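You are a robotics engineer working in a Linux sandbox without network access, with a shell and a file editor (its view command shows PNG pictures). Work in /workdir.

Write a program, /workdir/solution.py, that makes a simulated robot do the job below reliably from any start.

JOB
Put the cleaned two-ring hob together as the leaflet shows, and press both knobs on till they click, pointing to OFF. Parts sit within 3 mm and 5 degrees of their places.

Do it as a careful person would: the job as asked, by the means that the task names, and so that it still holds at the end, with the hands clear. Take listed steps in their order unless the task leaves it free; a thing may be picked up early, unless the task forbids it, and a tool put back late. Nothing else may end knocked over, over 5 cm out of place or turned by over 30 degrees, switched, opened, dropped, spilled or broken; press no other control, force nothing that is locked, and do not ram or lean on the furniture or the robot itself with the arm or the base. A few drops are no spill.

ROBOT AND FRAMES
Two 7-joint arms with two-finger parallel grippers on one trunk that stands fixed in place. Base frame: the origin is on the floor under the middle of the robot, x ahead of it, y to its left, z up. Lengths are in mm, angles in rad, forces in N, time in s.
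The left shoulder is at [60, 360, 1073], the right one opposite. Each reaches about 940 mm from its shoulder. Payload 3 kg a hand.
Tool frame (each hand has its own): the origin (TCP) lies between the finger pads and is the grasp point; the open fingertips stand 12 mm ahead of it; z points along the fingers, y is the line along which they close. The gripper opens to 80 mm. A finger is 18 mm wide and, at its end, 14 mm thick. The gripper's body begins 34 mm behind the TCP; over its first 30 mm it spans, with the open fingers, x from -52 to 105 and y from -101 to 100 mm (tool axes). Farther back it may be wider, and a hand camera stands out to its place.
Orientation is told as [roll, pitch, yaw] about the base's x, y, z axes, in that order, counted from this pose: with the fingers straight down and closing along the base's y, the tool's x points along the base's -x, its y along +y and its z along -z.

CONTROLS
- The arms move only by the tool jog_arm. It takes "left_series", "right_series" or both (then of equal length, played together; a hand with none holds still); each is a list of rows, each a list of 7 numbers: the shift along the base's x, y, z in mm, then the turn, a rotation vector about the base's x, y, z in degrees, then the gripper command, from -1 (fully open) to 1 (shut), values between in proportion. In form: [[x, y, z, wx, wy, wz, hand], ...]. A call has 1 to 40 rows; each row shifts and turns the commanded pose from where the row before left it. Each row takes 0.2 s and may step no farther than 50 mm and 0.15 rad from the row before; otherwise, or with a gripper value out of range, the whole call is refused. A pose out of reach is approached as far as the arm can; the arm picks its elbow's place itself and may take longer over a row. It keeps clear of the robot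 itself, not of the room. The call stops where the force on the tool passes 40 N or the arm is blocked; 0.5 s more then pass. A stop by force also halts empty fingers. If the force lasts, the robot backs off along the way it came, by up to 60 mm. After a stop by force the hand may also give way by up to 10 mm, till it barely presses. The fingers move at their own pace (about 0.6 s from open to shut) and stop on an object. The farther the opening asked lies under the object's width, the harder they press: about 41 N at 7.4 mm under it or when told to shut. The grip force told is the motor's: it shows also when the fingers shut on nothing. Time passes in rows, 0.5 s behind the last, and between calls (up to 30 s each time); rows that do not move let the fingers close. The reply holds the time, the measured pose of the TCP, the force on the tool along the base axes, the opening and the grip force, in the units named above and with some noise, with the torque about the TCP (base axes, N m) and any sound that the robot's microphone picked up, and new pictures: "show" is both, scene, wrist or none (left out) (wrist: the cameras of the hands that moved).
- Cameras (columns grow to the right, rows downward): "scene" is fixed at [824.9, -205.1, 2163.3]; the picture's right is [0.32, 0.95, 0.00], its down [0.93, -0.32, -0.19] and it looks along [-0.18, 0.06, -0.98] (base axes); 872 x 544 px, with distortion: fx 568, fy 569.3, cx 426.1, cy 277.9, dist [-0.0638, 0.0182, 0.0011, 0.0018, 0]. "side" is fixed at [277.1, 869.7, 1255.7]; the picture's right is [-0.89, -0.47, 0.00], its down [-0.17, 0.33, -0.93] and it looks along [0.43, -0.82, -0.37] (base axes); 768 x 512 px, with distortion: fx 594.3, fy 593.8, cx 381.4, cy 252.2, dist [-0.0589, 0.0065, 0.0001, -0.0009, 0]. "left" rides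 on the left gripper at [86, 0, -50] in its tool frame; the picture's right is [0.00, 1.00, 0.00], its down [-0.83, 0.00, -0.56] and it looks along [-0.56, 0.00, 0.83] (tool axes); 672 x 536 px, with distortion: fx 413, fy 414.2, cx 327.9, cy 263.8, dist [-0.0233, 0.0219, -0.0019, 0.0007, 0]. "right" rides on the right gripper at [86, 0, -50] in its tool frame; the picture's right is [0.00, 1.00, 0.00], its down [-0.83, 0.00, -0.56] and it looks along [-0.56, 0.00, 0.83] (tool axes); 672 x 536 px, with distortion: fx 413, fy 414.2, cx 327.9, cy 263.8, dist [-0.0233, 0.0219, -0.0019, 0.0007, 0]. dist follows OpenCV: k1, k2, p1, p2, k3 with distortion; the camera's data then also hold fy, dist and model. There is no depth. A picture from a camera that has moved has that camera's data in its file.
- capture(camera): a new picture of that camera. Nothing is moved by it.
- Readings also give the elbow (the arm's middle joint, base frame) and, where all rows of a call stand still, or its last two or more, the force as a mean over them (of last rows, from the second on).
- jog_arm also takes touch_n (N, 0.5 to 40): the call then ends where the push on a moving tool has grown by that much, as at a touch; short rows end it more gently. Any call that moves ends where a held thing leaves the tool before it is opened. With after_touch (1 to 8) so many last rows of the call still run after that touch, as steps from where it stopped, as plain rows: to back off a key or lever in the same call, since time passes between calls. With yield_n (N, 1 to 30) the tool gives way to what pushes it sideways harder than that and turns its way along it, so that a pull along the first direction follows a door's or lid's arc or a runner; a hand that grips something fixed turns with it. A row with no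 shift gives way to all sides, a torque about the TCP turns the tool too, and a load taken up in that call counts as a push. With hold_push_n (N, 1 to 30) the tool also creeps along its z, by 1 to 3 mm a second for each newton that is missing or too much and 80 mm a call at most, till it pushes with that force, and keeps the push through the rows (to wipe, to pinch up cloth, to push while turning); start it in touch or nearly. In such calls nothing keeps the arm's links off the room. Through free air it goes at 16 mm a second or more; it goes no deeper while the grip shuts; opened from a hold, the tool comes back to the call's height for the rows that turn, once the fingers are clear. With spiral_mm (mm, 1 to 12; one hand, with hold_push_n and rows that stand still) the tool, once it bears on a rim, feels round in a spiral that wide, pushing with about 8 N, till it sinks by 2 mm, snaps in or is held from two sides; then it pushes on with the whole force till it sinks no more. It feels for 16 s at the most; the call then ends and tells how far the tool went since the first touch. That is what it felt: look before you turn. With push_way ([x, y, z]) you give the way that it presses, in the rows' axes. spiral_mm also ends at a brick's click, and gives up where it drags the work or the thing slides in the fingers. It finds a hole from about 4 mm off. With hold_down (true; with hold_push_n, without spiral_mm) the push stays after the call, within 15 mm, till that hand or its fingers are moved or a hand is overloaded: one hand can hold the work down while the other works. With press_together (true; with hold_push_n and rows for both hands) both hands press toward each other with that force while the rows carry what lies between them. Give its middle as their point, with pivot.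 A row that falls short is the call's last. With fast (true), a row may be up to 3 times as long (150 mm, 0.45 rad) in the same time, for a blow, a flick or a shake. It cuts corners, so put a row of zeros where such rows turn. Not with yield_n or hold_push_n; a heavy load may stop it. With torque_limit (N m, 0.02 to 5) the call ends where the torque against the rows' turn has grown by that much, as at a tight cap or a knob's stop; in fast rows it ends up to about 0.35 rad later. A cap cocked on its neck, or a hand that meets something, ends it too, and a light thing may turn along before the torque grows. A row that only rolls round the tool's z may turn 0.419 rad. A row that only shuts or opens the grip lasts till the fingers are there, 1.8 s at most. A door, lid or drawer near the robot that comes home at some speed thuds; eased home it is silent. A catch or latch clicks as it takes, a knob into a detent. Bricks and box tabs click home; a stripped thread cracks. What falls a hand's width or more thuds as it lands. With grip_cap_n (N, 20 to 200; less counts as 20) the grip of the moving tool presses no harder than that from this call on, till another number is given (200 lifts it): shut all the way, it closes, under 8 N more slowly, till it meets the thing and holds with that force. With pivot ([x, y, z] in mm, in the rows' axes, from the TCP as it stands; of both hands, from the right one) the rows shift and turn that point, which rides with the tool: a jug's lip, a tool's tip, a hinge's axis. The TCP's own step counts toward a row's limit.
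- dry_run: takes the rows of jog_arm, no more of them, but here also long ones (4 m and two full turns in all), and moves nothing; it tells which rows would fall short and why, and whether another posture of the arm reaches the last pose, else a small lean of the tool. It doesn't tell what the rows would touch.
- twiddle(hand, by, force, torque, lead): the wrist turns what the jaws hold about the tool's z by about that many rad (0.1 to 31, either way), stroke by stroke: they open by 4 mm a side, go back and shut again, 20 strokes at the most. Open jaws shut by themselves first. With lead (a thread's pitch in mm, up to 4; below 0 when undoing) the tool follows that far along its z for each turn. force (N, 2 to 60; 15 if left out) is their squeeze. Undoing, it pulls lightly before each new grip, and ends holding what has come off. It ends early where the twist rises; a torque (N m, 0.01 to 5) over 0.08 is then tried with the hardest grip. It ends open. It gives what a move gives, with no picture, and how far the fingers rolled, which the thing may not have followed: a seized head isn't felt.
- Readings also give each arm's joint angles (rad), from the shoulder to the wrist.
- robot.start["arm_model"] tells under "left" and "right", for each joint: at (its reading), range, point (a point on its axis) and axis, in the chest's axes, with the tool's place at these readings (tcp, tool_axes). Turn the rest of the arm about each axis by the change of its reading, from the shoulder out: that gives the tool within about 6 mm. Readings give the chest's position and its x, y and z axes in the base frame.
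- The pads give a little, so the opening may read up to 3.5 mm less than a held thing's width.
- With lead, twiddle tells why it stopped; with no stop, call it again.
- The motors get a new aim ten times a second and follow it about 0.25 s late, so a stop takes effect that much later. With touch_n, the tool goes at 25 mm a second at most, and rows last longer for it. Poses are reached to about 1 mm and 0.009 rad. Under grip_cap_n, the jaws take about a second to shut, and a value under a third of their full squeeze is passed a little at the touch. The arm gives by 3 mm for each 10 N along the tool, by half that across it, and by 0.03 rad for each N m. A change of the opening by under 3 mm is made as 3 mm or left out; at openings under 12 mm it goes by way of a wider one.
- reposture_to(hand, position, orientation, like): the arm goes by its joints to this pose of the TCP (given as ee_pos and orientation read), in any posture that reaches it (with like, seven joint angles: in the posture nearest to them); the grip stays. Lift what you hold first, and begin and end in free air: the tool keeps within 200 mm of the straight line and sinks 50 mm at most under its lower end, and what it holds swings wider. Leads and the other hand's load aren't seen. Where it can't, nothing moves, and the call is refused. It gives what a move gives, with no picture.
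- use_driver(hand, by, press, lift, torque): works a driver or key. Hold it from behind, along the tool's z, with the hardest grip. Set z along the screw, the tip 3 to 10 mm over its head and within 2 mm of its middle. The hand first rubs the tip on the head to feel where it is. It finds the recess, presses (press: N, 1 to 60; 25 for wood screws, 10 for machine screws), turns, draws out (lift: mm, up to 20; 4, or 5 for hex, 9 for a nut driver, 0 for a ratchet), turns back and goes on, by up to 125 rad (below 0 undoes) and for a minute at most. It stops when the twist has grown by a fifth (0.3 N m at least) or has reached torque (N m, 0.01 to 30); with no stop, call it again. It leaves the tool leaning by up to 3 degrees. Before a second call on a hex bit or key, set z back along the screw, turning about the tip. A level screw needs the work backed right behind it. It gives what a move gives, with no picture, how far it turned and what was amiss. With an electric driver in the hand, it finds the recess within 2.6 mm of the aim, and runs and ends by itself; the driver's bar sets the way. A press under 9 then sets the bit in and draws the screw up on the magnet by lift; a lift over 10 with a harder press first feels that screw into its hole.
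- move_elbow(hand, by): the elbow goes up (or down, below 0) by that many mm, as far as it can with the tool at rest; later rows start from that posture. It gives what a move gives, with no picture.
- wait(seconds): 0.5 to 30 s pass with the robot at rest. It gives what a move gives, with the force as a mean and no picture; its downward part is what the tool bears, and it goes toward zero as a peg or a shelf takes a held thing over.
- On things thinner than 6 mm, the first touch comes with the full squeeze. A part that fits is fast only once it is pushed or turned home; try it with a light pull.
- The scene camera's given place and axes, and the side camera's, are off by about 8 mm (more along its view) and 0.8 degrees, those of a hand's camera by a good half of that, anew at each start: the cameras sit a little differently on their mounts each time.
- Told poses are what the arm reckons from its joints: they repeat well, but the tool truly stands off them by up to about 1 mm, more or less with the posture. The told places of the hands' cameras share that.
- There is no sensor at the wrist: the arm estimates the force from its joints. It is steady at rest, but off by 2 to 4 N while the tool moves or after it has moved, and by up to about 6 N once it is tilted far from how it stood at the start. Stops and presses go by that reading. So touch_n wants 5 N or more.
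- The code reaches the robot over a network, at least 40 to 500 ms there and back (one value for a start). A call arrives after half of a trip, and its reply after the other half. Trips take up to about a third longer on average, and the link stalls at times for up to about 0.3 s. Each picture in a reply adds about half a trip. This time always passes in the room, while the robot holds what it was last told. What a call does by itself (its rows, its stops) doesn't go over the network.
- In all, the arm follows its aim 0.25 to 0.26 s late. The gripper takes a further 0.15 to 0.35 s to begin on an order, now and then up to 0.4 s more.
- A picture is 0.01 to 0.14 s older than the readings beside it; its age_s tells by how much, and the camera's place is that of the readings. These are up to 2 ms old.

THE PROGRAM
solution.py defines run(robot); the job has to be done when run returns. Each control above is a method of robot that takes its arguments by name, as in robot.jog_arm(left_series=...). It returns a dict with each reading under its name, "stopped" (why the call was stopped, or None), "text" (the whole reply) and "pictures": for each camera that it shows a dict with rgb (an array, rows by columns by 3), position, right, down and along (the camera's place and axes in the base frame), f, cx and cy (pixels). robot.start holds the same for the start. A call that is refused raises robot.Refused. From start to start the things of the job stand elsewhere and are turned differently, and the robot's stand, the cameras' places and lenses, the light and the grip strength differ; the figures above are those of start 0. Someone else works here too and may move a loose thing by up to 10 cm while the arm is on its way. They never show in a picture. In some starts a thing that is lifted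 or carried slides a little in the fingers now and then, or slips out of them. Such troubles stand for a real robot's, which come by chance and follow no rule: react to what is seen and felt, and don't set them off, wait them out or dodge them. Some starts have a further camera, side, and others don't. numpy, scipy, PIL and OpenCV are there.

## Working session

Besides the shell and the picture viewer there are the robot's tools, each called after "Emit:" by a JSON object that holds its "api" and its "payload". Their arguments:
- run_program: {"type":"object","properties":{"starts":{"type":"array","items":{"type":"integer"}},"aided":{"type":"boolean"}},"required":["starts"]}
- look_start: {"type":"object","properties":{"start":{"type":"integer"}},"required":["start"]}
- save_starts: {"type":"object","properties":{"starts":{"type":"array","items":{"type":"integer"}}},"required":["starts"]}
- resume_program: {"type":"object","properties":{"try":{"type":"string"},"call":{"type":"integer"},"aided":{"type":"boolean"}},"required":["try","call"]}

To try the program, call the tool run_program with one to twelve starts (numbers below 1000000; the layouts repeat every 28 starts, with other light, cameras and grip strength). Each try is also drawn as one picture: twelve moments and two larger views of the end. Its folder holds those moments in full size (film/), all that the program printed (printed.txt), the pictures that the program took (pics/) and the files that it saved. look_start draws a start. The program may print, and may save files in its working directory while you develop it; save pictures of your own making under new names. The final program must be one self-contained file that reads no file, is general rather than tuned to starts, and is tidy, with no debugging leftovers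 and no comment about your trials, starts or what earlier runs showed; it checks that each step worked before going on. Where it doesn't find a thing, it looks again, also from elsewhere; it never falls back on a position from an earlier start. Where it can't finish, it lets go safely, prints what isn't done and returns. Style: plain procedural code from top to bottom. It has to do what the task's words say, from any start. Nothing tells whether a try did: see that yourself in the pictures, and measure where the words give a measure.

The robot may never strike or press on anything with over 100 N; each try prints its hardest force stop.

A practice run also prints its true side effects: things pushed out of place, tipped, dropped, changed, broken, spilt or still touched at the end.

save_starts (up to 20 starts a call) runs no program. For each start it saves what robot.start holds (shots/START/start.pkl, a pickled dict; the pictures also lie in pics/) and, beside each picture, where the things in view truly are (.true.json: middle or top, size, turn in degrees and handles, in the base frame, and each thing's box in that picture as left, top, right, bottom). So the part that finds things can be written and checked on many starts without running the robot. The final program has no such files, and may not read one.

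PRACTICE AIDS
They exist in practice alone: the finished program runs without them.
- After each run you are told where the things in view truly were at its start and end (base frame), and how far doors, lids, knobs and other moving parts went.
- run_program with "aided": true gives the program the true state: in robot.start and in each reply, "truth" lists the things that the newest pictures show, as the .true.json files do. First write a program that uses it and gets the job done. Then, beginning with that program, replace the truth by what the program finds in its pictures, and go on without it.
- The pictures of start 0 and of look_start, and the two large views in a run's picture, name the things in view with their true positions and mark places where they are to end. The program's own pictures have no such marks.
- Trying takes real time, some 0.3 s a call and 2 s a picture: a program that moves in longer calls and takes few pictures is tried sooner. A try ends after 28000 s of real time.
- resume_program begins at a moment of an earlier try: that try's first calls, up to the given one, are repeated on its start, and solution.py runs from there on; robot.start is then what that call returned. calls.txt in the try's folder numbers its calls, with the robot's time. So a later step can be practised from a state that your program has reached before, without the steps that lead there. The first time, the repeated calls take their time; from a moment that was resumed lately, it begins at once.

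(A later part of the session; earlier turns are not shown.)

```bash
cd /workdir && cat src/e_act.py
```

```text
# ---------------------------------------------------------------- moving

class Trouble(Exception):
    """A move or a check did not go as planned."""


def hand_pose(job, hand):
    turn = Rotation.from_euler("xyz", job.reply[f"{hand}_orientation"]).as_rotvec()
    return frame(job.reply[f"{hand}_ee_pos"], np.degrees(turn))


def raised(pose, by):
    return frame(by * Z) @ pose


def jog(job, hand, poses, gap=None, **options):
    """Send the hand through poses; returns whether it got through. A gap of 0 shuts the fingers."""
    if gap is not None:
        job.gaps[hand] = gap
    rows, last = [], job.aims[hand]
    for pose in poses:
        shift, turn = (pose - last)[:3, 3], turn_of(pose @ inv(last))
        pieces = int(max(norm(shift) / 45, norm(turn) / 8)) + 1
        rows += [[*map(float, np.r_[shift, turn] / pieces), 1 - job.gaps[hand] / 40]] * pieces
        last = pose
    for first in range(0, len(rows), 40):
        job.reply = job.robot.jog_arm(**{f"{hand}_series": rows[first:first + 40]}, **options)
        job.sounds += [text for text in job.reply["text"].splitlines() if text.startswith("heard")]
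        if job.reply["stopped"]:
            break
    now = hand_pose(job, hand)
    miss, twist = (now - last)[:3, 3], turn_of(now @ inv(last))
    arrived = not job.reply["stopped"] and norm(miss) < 4 and norm(twist) < 3
    job.aims[hand] = now.copy()
    if arrived and "hold_push_n" not in options:
        job.aims[hand][:3, 3] -= 0.7 * miss
        job.aims[hand][:3, :3] = frame(turn=-0.7 * twist)[:3, :3] @ now[:3, :3]
    return arrived


def move(job, hand, target, step=30, gap=None, **options):
    return jog(job, hand, list(between(hand, job.aims[hand], target, step)[1:]) + [target], gap, **options)


def set_fingers(job, hand, gap):
    jog(job, hand, [job.aims[hand]] * 3, gap)


def travel(job, hand, target, gap=None):
    """Go to target over everything in between; the other hand makes way first."""
    for other in SIDE:
        if other != hand and other not in job.parked:
            park(job, other)
    job.parked.discard(hand)
    go_over(job, hand, target, gap)


def go_over(job, hand, target, gap):
    route = plan_route(job, hand, target, max(job.gaps[hand], gap or 0, job.reply[f"{hand}_finger_gap"]))
    across = [route[0]]
    for pose, following in zip(route[1:], route[2:]):
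        if norm((following - across[-1])[:3, 3]) > 40 or norm(turn_of(following @ inv(across[-1]))) > 7.9:
            across.append(pose)
    rise = list(between(hand, job.aims[hand], route[0], 25)[1:])
    if norm((route[0] - job.aims[hand])[:3, 3]) > 5 and gap not in (None, job.gaps[hand]):
        jog(job, hand, rise)
        rise = []
    sink = list(between(hand, route[-1], target, 25))
    if not jog(job, hand, rise + across + [route[-1]] + sink + [target], gap):
        if job.reply["stopped"] or not move(job, hand, target):
            raise Trouble(f"the {hand} hand did not get where it was to go ({job.reply['stopped']})")


def park(job, hand):
    job.parked.add(hand)
    go_over(job, hand, frame((480, 430 * SIDE[hand], 1130)), 80)


# ---------------------------------------------------------------- looking

def snapshot(job, hand):
    picture = job.robot.capture(camera=hand)["pictures"][hand]
    return make_view(picture, hand_pose(job, hand), job.mounts[hand], job.reply[f"{hand}_finger_gap"])


def photograph(job, hand):
    return hide_fingers(snapshot(job, hand))


def look_at(job, hand, spot, distance, yaw=None, pitch=0, gap=80):
    """Bring the hand's camera to look at a spot from this distance, as near to that yaw and pitch as it can."""
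    yaw = yaw_of(job.aims[hand]) if yaw is None else yaw
    yaws, pitches, farther = grid(np.arange(-180, 180, 10), (0, -10, -20, -30), (0, 30, 60)).T
    poses = turned(Z, yaw + yaws) @ turned(Y, pitch + pitches)
    camera = poses @ job.mounts[hand]
    poses[:, :3, 3] = spot - camera[:, :3, 3] - (distance + farther)[:, None] * camera[:, :3, 2]
    cost = pose_cost(hand, raised(poses, -15), gap, height_maps(job))
    cost += 0.03 * abs(yaws) + 0.05 * abs(pitches) + 0.05 * farther + 100 * (stretch(hand, poses) > 710)
    if cost.min() > 100:
        raise Trouble(f"the {hand} hand cannot look there")
    travel(job, hand, poses[cost.argmin()], gap)


def told_mount(job, hand):
    picture = job.robot.capture(camera=hand)["pictures"][hand]
    axes = Rotation.from_matrix(np.array([picture["right"], picture["down"], picture["along"]]).T)
    return inv(hand_pose(job, hand)) @ frame(picture["position"], np.degrees(axes.as_rotvec()))


def locate_hob(job):
    """Find the hob from above with the right hand; returns the view that shows it."""
    move(job, "left", frame((480, 430, 1150)), 40, 80)
    job.parked.add("left")
    for x, y, pitch in ((520, -120, 8), (520, -300, 8), (520, 60, 8), (600, -120, 8), (450, -120, 0)):
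        move(job, "right", frame((x, y, 1180), pitch * Y), 40, 80)
        job.mounts["right"] = find_mount(snapshot(job, "right"), job.mounts["right"])
        view = photograph(job, "right")
        score, hob = find_hob(view)
        if score > 0.55:
            job.hobs = {hand: hob for hand in SIDE}
            return
    raise Trouble("the hob was not found")


def calibrate_hand(job, hand):
    """Find how this hand's camera really sits, and where this hand sees the hob."""
    side = SIDE[hand]
    own, other = FIXTURES[:2][::side]
    for attempt in range(3):
        views, finger_views, first = [], [], job.mounts[hand]
        for fixture, yaw, gap in ((own, 0, 80), (own, 70, 40), (FIXTURES[2 + (side < 0)], -70, 20), (other, -25, 60)):
            shape, place = fixture
            spot = (job.hobs[hand] @ place)[:3, 3] + 6 * Z
            far = stretch(hand, frame(spot + (0, 0, 75))) > 725
            look_at(job, hand, spot, 260 if far else 145, side * yaw + 10 * attempt, gap=gap)
            view = snapshot(job, hand)
            if not views:
                job.mounts[hand] = find_mount(view, first)
                view["eye"] = inv(view["tool"] @ job.mounts[hand])
            finger_views.append(view)
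            views.append(hide_fingers(dict(view, clear=view["clear"].copy())))
            _, seen = fit(views[-1], shape, job.hobs[hand] @ place, (3, 3, 1 if len(views) > 2 else 3, 0.01, 0.01, 0.01))
            if len(views) == 1:
                job.hobs[hand] = seen @ inv(place)
            if len(views) == 3:
                pivot = (job.hobs[hand] @ own[1])[:3, 3]
                was, now = (job.hobs[hand] @ place)[:3, 3] - pivot, seen[:3, 3] - pivot
                angle = np.degrees(np.arctan2(np.cross(was, now)[2], was @ now))
                job.hobs[hand] = frame(pivot, angle * Z) @ frame(-pivot) @ job.hobs[hand]
            if len(views) > 1:
                job.mounts[hand], job.hobs[hand] = calibrate(views, finger_views, job.mounts[hand], job.hobs[hand])
        for view in views + finger_views:
            view["eye"] = inv(view["tool"] @ job.mounts[hand])
        scores = [max(quality(view, shape, job.hobs[hand] @ place) for shape, place in FIXTURES) for view in views]
        if min(scores) > 0.55 and np.mean([quality(v, finger_shape(v["gap"]), v["tool"]) for v in finger_views]) > 0.6:
            return
        job.mounts[hand] = first
    raise Trouble(f"the {hand} camera could not be calibrated")


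def sort_out(job, matches):
    """Share the matches (name, quality, pose) out among the parts, one part to a spot."""
    names, spots_ = sorted({name for name, _, _ in matches}), []
    table, poses = np.zeros((len(names), len(matches))), {}
    taken = [job.poses[name] for name in job.seated] + [job.hobs["right"] @ place for _, place in FIXTURES]
    for name, score, pose in sorted(matches, key=lambda match: -match[1]):
        middle, radius = (pose @ frame(10 * Z))[:3, 3], SHAPES[name]["radius"]
        if score < 0.55 or (score < 0.75 and any(norm((pose - other)[:2, 3]) < 25 for other in taken)):
            continue
        same = [i for i, (spot, size) in enumerate(spots_)
                if norm((spot - middle)[:2]) < 0.8 * min(size, radius) + 5 and 0.5 < size / radius < 2]
        if not same:
            spots_.append((middle, radius))
        cell = names.index(name), (same or [len(spots_) - 1])[0]
        if score - 0.5 > table[cell]:
            table[cell], poses[cell] = score - 0.5, pose
    return {names[cell[0]]: poses[cell] for cell in zip(*linear_sum_assignment(-table)) if cell in poses}


def survey(job, wanted, near=None):
    """Look over the counter until the wanted parts are found, first near a spot if one is given."""
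    hob, matches, views = job.hobs["right"], [], []
    outlooks = [hob @ frame((x, y, COUNTER)) for x, y in (
        (-90, 390), (-90, 590), (-90, -390), (-90, -630), (-90, -800), (-60, -130), (-60, 130),
        (30, -700), (30, -480), (30, 480))]
    outlooks = [pose[:3, 3] for pose in outlooks]
    if near is not None:
        outlooks = [np.array([min(near[0], hob[0, 3]) - 30, near[1], floor_at(hob, near[None])[0]])] + sorted(
            outlooks, key=lambda spot: norm((spot - near)[:2]))
    for count, spot in enumerate(outlooks, 1):
        hand = min(SIDE, key=lambda h: stretch(h, frame(spot)) + 60 * (h in job.parked))
        try:
            look_at(job, hand, spot, 320, 0 if count <= 4 else 25 * (-1) ** count, 12)
        except Trouble:
            continue
        views.append(photograph(job, hand))
        loose = [name for name in STEPS if name not in job.seated]
        for name in loose:
            twin = [match for match in matches if match[0] == "left knob"]
            if name == "right knob" and "left knob" in loose:
                matches += [(name, score, pose) for _, score, pose in twin]
            else:
                matches += [(name, *match) for match in search(views[-1], SHAPES[name], job.hobs[hand])]
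        if near is None and count < 4:
            continue
        for name in set(wanted) - set(sort_out(job, matches)):
            for view in views[-4 if near is None and count == 4 else -1:]:
                matches += [(name, *match) for match in search(view, SHAPES[name], hob, (18, 34))]
        found = sort_out(job, matches)
        name_knobs(job, found)
        if set(wanted) <= set(found):
            job.poses.update(found)
            return
    job.poses.update(found)
    raise Trouble("not found: " + ", ".join(name for name in wanted if name not in found))


def name_knobs(job, found):
    """The knobs are alike: each keeps the name of the one last seen nearest to it, else that of its side."""
    names = [f"{side} knob" for side in SIDE if f"{side} knob" not in job.seated]
    knobs = [found.pop(name) for name in names if name in found]
    last = [job.poses.get(name, job.hobs["right"] @ STEPS[name]["seat"]) for name in names]
    table = np.array([[norm((knob - pose)[:2, 3]) for pose in last] for knob in knobs]).reshape(len(knobs), len(names))
    for knob, name in zip(*linear_sum_assignment(table)):
        found[names[name]] = knobs[knob]


def fit_lying(view, shape, guess, shift, tip):
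    """The quality and pose of a part that is thought to lie at guess."""
    spread = (shift, shift, 1.5, tip, tip, 6 if shape["period"] else 0.01)
    best = fit(view, shape, guess, spread)
    if shape["period"] == 360:
        score, pose = fit_turned(view, shape, best[1], (1.5, 1.5, 1.5, 3, 3, 6))
        if score > best[0] + 0.03:
            return score, pose
    return best


def measure_hold(job):
    """See how the part sits in the hand now; if it is gone, open the hand and look for it."""
    hand, name, grips, hold = job.held
    view, shape = photograph(job, hand), SHAPES[name]
    guess, size = view["tool"] @ inv(hold), 30 / (shape["radius"] + 30)
    spin = 4 if name.endswith("head") else 1
    score, pose = 0, guess
    if view["gap"] > 0.4 * grips["width"] - 0.3:
        score, pose = fit(view, shape, guess, (2, 0.7, 2, 4 * size, 8 * size, spin), view["tool"])
        if score < 0.7:
            wider = [fit(view, shape, view["tool"] @ turned(Y, pitch) @ inv(hold), (5, 2, 5, 6, 8, 2 * spin), view["tool"])
                     for pitch in (0, -20, 20)]
            score, pose = max([(score + 0.03, pose)] + wider, key=lambda match: match[0])
    job.poses[name] = pose
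    if score < 0.42:
        job.held = None
        raise Trouble(f"the {name} is not in the hand")
    job.held = hand, name, grips, inv(pose) @ view["tool"]


# ---------------------------------------------------------------- the job

def pick_up(job, name):
    """Hover over a part until it lies where it is expected, then grip and lift it."""
    shape, seen_from = SHAPES[name], None
    for _ in range(6):
        plan = plan_pick(job, name)
        if plan is None:
            raise Trouble(f"no way to grip the {name}")
        hand, pick, grips, hold = plan
        hover = raised(pick, 35)
        if (seen_from == hand and norm((hover - job.aims[hand])[:3, 3]) < 8
                and norm(turn_of(hover @ inv(job.aims[hand]))) < 12):
            break
        travel(job, hand, hover, grips["opening"])
        score, pose = fit_lying(photograph(job, hand), shape, job.poses[name], 3, 150 / (shape["radius"] + 30))
        seen_from = hand if score > 0.55 else None
        if seen_from:
            job.poses[name] = pose
        else:
            survey(job, [name], job.poses[name][:3, 3])
    else:
        raise Trouble(f"the {name} was not seen well enough to grip it")
    move(job, hand, raised(pick, 28), gap=grips["opening"])
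    move(job, hand, pick, 3, touch_n=8)
    if norm((hand_pose(job, hand) - pick)[:3, 3]) > 3.5:
        job.failed_picks.append(pick)
        raise Trouble(f"the fingers met something above the {name}")
    set_fingers(job, hand, 0)
    if not -4 < job.reply[f"{hand}_finger_gap"] - grips["width"] < 5:
        job.failed_picks.append(pick)
        set_fingers(job, hand, grips["opening"])
        raise Trouble(f"the fingers did not close on the {name}")
    job.held = hand, name, grips, hold
    move(job, hand, raised(pick, 40), 10)


def lower_into(job, hand, name, target, way_in):
    """Lower the held part until it bears; returns how far it still is above target."""
    move(job, hand, raised(target, way_in + 4))
    move(job, hand, raised(target, -2.5), 2, touch_n=6)
    if (hand_pose(job, hand) - target)[2, 3] > 2.5:
        move(job, hand, raised(target, -2.5), 1.5, touch_n=8)
    return (hand_pose(job, hand) - target)[2, 3]


def press_knob(job, hand, above):
    """Press the knob on until it clicks, feeling for the spindle if it is not on it yet."""
    for force in (24, 30):
        if not clicked(job):
            search_for_it = {"spiral_mm": 4} if above > 4 else {}
            before = hand_pose(job, hand)[2, 3]
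            jog(job, hand, [job.aims[hand]] * 15, hold_push_n=force, **search_for_it)
            above -= before - hand_pose(job, hand)[2, 3]
    return clicked(job)


def clicked(job):
    return any("snap" in sound or "click" in sound for sound in job.sounds)


def put_down(job, to_seat=True):
    """Carry the held part to its seat, or to a spot from which it can be seated, and let go of it there."""
    measure_hold(job)
    for _ in range(4):
        goal, seating = plan_put(job, to_seat)
        hand, name, grips, hold = job.held
        if goal is None:
            raise Trouble(f"no way to set the {name} down")
        way_in = STEPS[name]["way in"] if seating else 4
        hover = raised(goal @ hold, way_in + 10)
        if norm((hover - job.aims[hand])[:3, 3]) < 4 and norm(turn_of(hover @ inv(job.aims[hand]))) < 5:
            break
        travel(job, hand, hover)
        measure_hold(job)
    else:
        raise Trouble(f"the {name} does not keep still in the hand")
    job.sounds = []
    above = lower_into(job, hand, name, goal @ hold, way_in)
    if seating and name.endswith("knob"):
        if not press_knob(job, hand, above):
            raise Trouble(f"the {name} did not click")
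    elif seating and above > 3:
        jog(job, hand, [job.aims[hand]] * 10, hold_push_n=8, spiral_mm=3)
        if (hand_pose(job, hand) - goal @ hold)[2, 3] > 3:
            raise Trouble(f"the {name} does not go down into its place")
    job.poses[name] = hand_pose(job, hand) @ inv(hold)
    set_fingers(job, hand, release_gap(grips))
    job.held = None
    move(job, hand, job.aims[hand] @ frame(25 * Z), 8)
    return hand, seating


def check_seat(job, hand, name):
    """Look whether a part sits in its place."""
    shape, seat = SHAPES[name], job.hobs[hand] @ STEPS[name]["seat"]
    look_at(job, hand, (seat @ frame(shape["height"] / 2 * Z))[:3, 3], 95 + 1.6 * shape["radius"])
    score, pose = fit_lying(photograph(job, hand), shape, job.poses[name], 2, 100 / (shape["radius"] + 30))
    if score < 0.5:
        raise Trouble(f"the {name} is not seen in its place")
    job.poses[name] = pose
    off = inv(seat) @ pose
    askew = abs(wrap(yaw_of(off), shape["period"])) if shape["period"] else 0
    rise = np.sin(np.radians(tilt_of(off))) * shape["radius"]
    return norm(off[:2, 3]) < 2.6 and off[2, 3] < 2.4 and askew < 4 and rise < 2.6


def back_off(job):
    for hand in set(SIDE) - job.parked:
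        if not job.held and job.reply[f"{hand}_finger_gap"] < 12:
            set_fingers(job, hand, 15)
        move(job, hand, raised(job.aims[hand], 25), 10)


def install(job, name):
    """Get one part into its place, trying anew where something goes wrong."""
    lost = False
    for _ in range(8):
        try:
            if lost:
                survey(job, [name], job.poses[name][:3, 3])
                lost = False
            if not job.held:
                pick_up(job, name)
            hand, seating = put_down(job)
            if seating and check_seat(job, hand, name):
                job.seated.append(name)
                return
        except Trouble as trouble:
            print(f"{name}: {trouble}")
            back_off(job)
            lost = not job.held
    raise Trouble(f"the {name} could not be put in its place")


def run(robot):
    job = SimpleNamespace(robot=robot, reply=robot.start, gaps={hand: 80 for hand in SIDE}, parked=set(), hobs={},
                          poses={}, seated=[], held=None, failed_picks=[], sounds=[])
    job.aims = {hand: hand_pose(job, hand) for hand in SIDE}
    job.mounts = {hand: told_mount(job, hand) for hand in SIDE}
    try:
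        locate_hob(job)
        for hand in ("right", "left"):
            calibrate_hand(job, hand)
        survey(job, list(STEPS))
        for name in STEPS:
            install(job, name)
    except (Trouble, robot.Refused) as trouble:
        print(f"Stopped: {trouble}")
    try:
        if job.held:
            put_down(job, to_seat=False)
        for hand in set(SIDE) - job.parked if job.hobs else ():
            park(job, hand)
    except (Trouble, robot.Refused) as trouble:
        print(f"Could not clear the hands: {trouble}")
    left = [name for name in STEPS if name not in job.seated]
    print("Not done: " + ", ".join(left) if left else "The hob is put together.")
```

```bash
cd /workdir && cat dev/h.py dev/t_plan.py dev/truth.py dev/base.py; ls runs/009_start2 shots/0 shots/0/pics; cat shots/0/pics/*scene.true.json | head -c 3000
```

```text
import sys,pickle,glob,time,os
src=''.join(open(f).read() for f in sorted(glob.glob('/workdir/src/[a-y]_*.py')))
exec(compile(src,'src','exec'))
DOWN0=np.diag([-1.,1,-1,1])
def ld(f):
    p=pickle.load(open(f,'rb'))
    if p['rgb'].ndim<3: p['rgb']=cv2.imdecode(p['rgb'],1)
    if 'reading' in p:
        h=p['hand']; r=p['reading']; T=np.eye(4); T[:3,:3]=Rotation.from_euler('xyz',r[h+'_orientation']).as_matrix(); T[:3,3]=r[h+'_ee_pos']; p['tool']=T; p['gap']=r[h+'_finger_gap']
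    elif 'tool' not in p:
        T=np.eye(4); T[:3,:3]=p['tcp'][1]@DOWN0[:3,:3]; T[:3,3]=p['tcp'][0]; p['tool']=T
    C=np.eye(4); u,s,vt=np.linalg.svd(np.array([p['right'],p['down'],p['along']]).T); C[:3,:3]=u@vt; C[:3,3]=p['position']; p['told']=C
    return p
M0=DOWN0@frame([86.2,0,-51.1],[-26.82,-26.82,87.1])
def draw(p,view,items,crop=None,size=450,text=''):
    lens=np.array([[p["f"],0,p["cx"]],[0,p["fy"],p["cy"]],[0,0,1]])
    im=cv2.undistort(p['rgb'],lens,np.array(p['dist']))[:,:,::-1]; im=(255*(im/255.)**.7).astype(np.uint8)
    im[view['clear']==0]=im[view['clear']==0]*.6+[60,0,0]
    uv=[project(view,place_points(view['eye']@pose,edges_in_sight(sh,view['eye']@pose)[:,:3])) for sh,pose in items]
    uv=np.vstack(uv+[np.zeros((0,2))]); uv=uv[(uv[:,0]>0)&(uv[:,0]<672)&(uv[:,1]>0)&(uv[:,1]<536)]
    if crop and len(uv): lo=uv.min(0);hi=uv.max(0);c=(lo+hi)/2;h=(hi-lo).max()/2+12; H=size
    else: c=np.array([336,268.]);h=336; H=int(size*536/672)
    s=size/2/h; M=np.array([[s,0,size/2-c[0]*s],[0,s,H/2-c[1]*s]])
    im=cv2.warpAffine(im,M,(size,H),flags=cv2.INTER_CUBIC)
    for u in uv@M[:,:2].T+M[:,2]: cv2.circle(im,(int(u[0]*8),int(u[1]*8)),8 if crop else 4,(0,0,255),-1,cv2.LINE_AA,3)
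    cv2.putText(im,text,(3,12),0,.45,(0,255,255),1); return im
def sheet(ims,cols,f='/tmp/a.png'):
    ims=list(ims)
    while len(ims)%cols: ims.append(ims[0]*0)
    cv2.imwrite(f,np.vstack([np.hstack(ims[i:i+cols]) for i in range(0,len(ims),cols)]))
np.set_printoptions(precision=2,suppress=True,linewidth=200)
if os.path.exists('/workdir/dev/gv.pkl'): MOUNT={k:M0@frame(4*v[:3],.3*v[3:6]) for k,v in pickle.load(open('/workdir/dev/gv.pkl','rb')).items()}
def true_pose(t):
    n=t['name']; c=np.array(t['centre'],float); yaw=t['yaw']+90; T=frame([c[0],c[1],t['foot_top_z'][0]],Z*yaw)
    return T@frame([5,0,0]) if 'head' in n else T
def key(t): return 'left knob' if 'knob' in t['name'] else t['name']
exec(open('/workdir/dev/h.py').read()); sys.path.insert(0,'/workdir/dev')
from truth import truth
def mkjob(s):
    T=truth(s); hy=[t for t in T if t['name']=='two-ring hob'][0]['centre'][1]+10; hob=frame([729,hy,898.])
    poses={}
    for t in T:
        n=t['name']
        if 'knob' in n: n='left knob' if t['centre'][1]>0 else 'right knob'
        if n in SHAPES: poses[n]=true_pose(t)
    return SimpleNamespace(hobs={h:hob for h in SIDE},poses=poses,seated=[],held=None,failed_picks=[],aims={h:frame([480,430*SIDE[h],1130]) for h in SIDE})
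if __name__=='__main__':
  for s in map(int,sys.argv[1:]):
    job=mkjob(s); t0=time.time(); out=[]
    for n in STEPS:
        if n not in job.poses: out.append(f'({n} unseen)'); continue
        for it in range(3):
            pl=plan_pick(job,n)
            if pl is None: out.append(f'NOPICK {n} {job.poses[n][:2,3]}'); break
            job.held=(pl[0],n,pl[2],pl[3]); g,seat=plan_put(job,True); job.held=None
            P=g@pl[3]; roll=norm(turn_of(inv(job.poses[n]@pl[3])@pl[1]))
            if not seat or tilt_of(pl[1])>9 or 'pan' in n or tilt_of(P)>9: out.append(f"{n[0]}{n.split()[-1]}:{pl[0][0]} y{yaw_of(pl[1]):.0f} t{tilt_of(pl[1]):.0f} r{roll:.0f}>y{yaw_of(P):.0f}"+('' if seat else f' @{g[0,3]:.0f},{g[1,3]-job.hobs["left"][1,3]:.0f},{g[2,3]:.0f}')) if 'support' not in n else 0
            job.poses[n]=g
            if seat: break
        else: out.append(f'NEVER {n}')
    print(s,'%.0fs'%(time.time()-t0),' | '.join(out),flush=True)
import json,glob
def truth(s):
    T={}
    for f in sorted(glob.glob(f'/workdir/shots/{s}/pics/*.true.json')):
        for t in json.load(open(f))['things']:
            T[(t['name'],tuple(t['centre']))]=t
    return list(T.values())
if __name__=='__main__':
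    names=sorted(set(t['name'] for t in truth(0)))
    for n in names:
        if n in('leaflet','two-ring hob'):continue
        print(n)
        o=[]
        for s in range(28):
            for t in truth(s):
                if t['name']==n: o.append('%d:(%d,%d,%d y%d t%d)'%(s,*t['centre'],t['yaw'],t['tilt']))
        print('  ',' '.join(o))
        print('  ',set(tuple(t['size']) for s in range(28) for t in truth(s) if t['name']==n))
import numpy as np, cv2, pickle, time
from scipy.spatial.transform import Rotation as Rot
R0=np.diag([-1.,1,-1])
S={}
def init(robot):
    S['r']=robot; S['last']=robot.start; S['grip']={'left':-1.,'right':-1.}; S['n']=0
    for h in ('left','right'):
        S['grip'][h]=1-2*min(80,robot.start[h+'_finger_gap'])/80 if robot.start[h+'_grasp_force']<5 else 1.
def pose(h):
    d=S['last']; return np.array(d[h+'_ee_pos'],float), Rot.from_euler('xyz',d[h+'_orientation']).as_matrix()@R0
def ori(roll=0,pitch=0,yaw=0): return Rot.from_euler('xyz',[roll,pitch,yaw],degrees=True).as_matrix()@R0
def jog(h,rows,**k):
    d=S['r'].jog_arm(**{h+'_series':[[float(v) for v in r] for r in rows]},**k); S['last']=d; S['grip'][h]=rows[-1][6]

    return d
def move(h,p=None,R=None,g=None,step=45,still=1,**k):
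    p0,Ra=pose(h)
    p=p0 if p is None else np.array(p,float); R=Ra if R is None else R
    g=S['grip'][h] if g is None else g
    w=Rot.from_matrix(R@Ra.T).as_rotvec()
    n=int(max(1,np.ceil(np.linalg.norm(p-p0)/step),np.ceil(np.linalg.norm(w)/0.14)))
    rows=[[*(p-p0)/n,*np.degrees(w)/n,g]]*n+[[0]*6+[g]]*still
    while rows:
        d=jog(h,rows[:40],**k); rows=rows[40:]
        if d['stopped']: break
    return d
def gap(mm): return 1-2*mm/80
def snap(h,name):
    d=S['r'].capture(camera=h); p=d['pictures'][h]
    p=dict(p); p['tcp']=pose(h) if h in('left','right') else None; p['truth']=d.get('truth'); p['gap']=S['last'].get(h+'_finger_gap')
    pickle.dump(p,open(name+'.pkl','wb')); cv2.imwrite(name+'.png',p['rgb'][:,:,::-1])
    return p
CAM=np.array([86.,0,-50]); ALONG=np.array([-0.562,0,0.827])
def look(h,target,dist,R,**k):
    c=np.array(target,float)-R@ALONG*dist
    return move(h,c-R@CAM,R,**k)
def rd(h):
    d=S['last']; print(h,'t',d['time'],d[h+'_ee_pos'],d[h+'_orientation'],'F',d[h+'_wrist_force'],'T',d[h+'_ft_torque'],'gap',d[h+'_finger_gap'],d[h+'_grasp_force'],'q',d[h+'_joint angles'])
def log(*a):
    with open('log.txt','a') as f: print(*a,file=f)
def rd(h,tag=''):
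    d=S['last']; log(tag,h,'t',d['time'],d[h+'_ee_pos'],np.round(np.degrees(d[h+'_orientation']),1),'F',d[h+'_wrist_force'],'T',d[h+'_ft_torque'],'gap',d[h+'_finger_gap'],d[h+'_grasp_force'],'|',d['stopped'] or '',[l for l in d['text'].split('\n') if 'sound' in l or 'hear' in l])
def tr(h,name,tag):
    p=snap(h,tag)
    for t in p['truth']:
        if t['name']==name: log('   truth',tag,t['centre'],'yaw',t['yaw'],'tilt',t['tilt'],t['foot_top_z'])
runs/009_start2:
calls.txt
film
film.png
k0.pkl
k0.png
k1.pkl
k1.png
k2.pkl
k2.png
log.txt
p0.pkl
p0.png
p1.pkl
p1.png
p2.pkl
p2.png
p3.pkl
p3.png
pics
printed.txt
s0.pkl
s0.png
s1.pkl
s1.png
s2.pkl
s2.png
s3.pkl
s3.png
solution.py
w0.pkl
w0.png
w1.pkl
w1.png
w2.pkl
w2.png
w3.pkl
w3.png

shots/0:
pics
start.pkl

shots/0/pics:
000_left.json
000_left.png
000_left.true.json
000_right.json
000_right.png
000_right.true.json
000_scene.json
000_scene.png
000_scene.true.json
000_side.json
000_side.png
000_side.true.json
{"time_s": 0.0, "things": [{"name": "large drip pan", "centre": [841.0, 253.0, 832.0], "size": [162.0, 162.0, 18.0], "yaw": -93.0, "tilt": 0, "foot_top_z": [823.0, 841.0], "box": [579, 293, 647, 363]}, {"name": "large burner head", "centre": [573.0, -645.0, 836.0], "size": [60.0, 70.0, 26.0], "yaw": -103.0, "tilt": 0, "foot_top_z": [823.0, 849.0], "box": [202, 319, 228, 349]}, {"name": "large flame ring", "centre": [689.0, 411.0, 832.0], "size": [59.0, 59.0, 19.0], "yaw": -93.0, "tilt": 0, "foot_top_z": [823.0, 842.0], "box": [637, 236, 663, 261]}, {"name": "large burner cap", "centre": [784.0, 406.0, 830.0], "size": [60.0, 60.0, 14.0], "yaw": -93.0, "tilt": 0, "foot_top_z": [823.0, 837.0], "box": [650, 274, 675, 299]}, {"name": "large pan support", "centre": [644.0, 258.0, 861.0], "size": [174.0, 174.0, 76.0], "yaw": -93.0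, "tilt": 0, "foot_top_z": [823.0, 899.0], "box": [548, 212, 626, 287]}, {"name": "small drip pan", "centre": [831.0, -505.0, 832.0], "size": [138.0, 138.0, 18.0], "yaw": -90.0, "tilt": 0, "foot_top_z": [823.0, 841.0], "box": [271, 393, 331, 456]}, {"name": "small burner head", "centre": [602.0, 453.0, 836.0], "size": [48.0, 58.0, 26.0], "yaw": 177.0, "tilt": 0, "foot_top_z": [823.0, 849.0], "box": [642, 200, 666, 220]}, {"name": "small flame ring", "centre": [684.0, -842.0, 829.0], "size": [47.0, 47.0, 19.0], "yaw": -112.0, "tilt": 0, "foot_top_z": [820.0, 839.0], "box": [136, 394, 159, 416]}, {"name": "small burner cap", "centre": [692.0, -675.0, 830.0], "size": [48.0, 48.0, 14.0], "yaw": 140.0, "tilt": 0, "foot_top_z": [823.0, 837.0], "box": [206, 377, 227, 397]}, {"name": "small pan support", "centre": [644.0, -500.0, 856.0], "size": [150.0, 150.0, 66.0], "yaw": -90.0, "tilt": 0, "foot_top_z": [823.0, 889.0], "box": [247, 312, 316, 378]}, {"name": "wok ring", "centre": [877.0, -696.0, 835.0], "size": [126.0, 126.0, 24.0], "yaw": 154.0, "tilt": 0, "foot_top_z": [823.0, 847.0], "box": [198, 439, 256, 499]}, {"name": "two-ring hob knob", "centre": [868.0, 391.0, 837.0], "size": [37.0, 37.0, 29.0], "yaw": -38.0, "tilt": 0, "foot_top_z": [823.0, 852.0], "box": [661, 314, 680, 329]}, {"name": "two-ring hob knob", "centre": [594.0, -792.0, 834.0], "size": [37.0, 37.0, 29.0], "yaw": 91.0, "tilt": 0, "foot_top_z": [820.0, 849.0], "box": [152, 354, 170, 370]}, {"name": "two-ring hob", "centre": [701.0, -140.0, 875.0], "size": [540.0, 270.0, 110.0], "yaw": -90.0, "tilt": 0, "foot_top_z": [820.0, 930.0], "box": [315, 230, 568, 411]}, {"name": "drying mat", "centre": [743.0, 323.0, 821.0], "size": [335.0, 385.0, 3.0], "yaw": -93.0, "tilt": 0, "foot_top_z": [820.0, 823.0], "box":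 [535, 191, 713, 371]}, {"name": "leaflet", "centre": [898.0, -130.0, 1090.0], "size": [420.0, 95.0, 300.0], "yaw": -90.0, "tilt": 0, "foot_top_z": [940.0, 1240.0], "box": [358, 351, 608, 456]}]}
```

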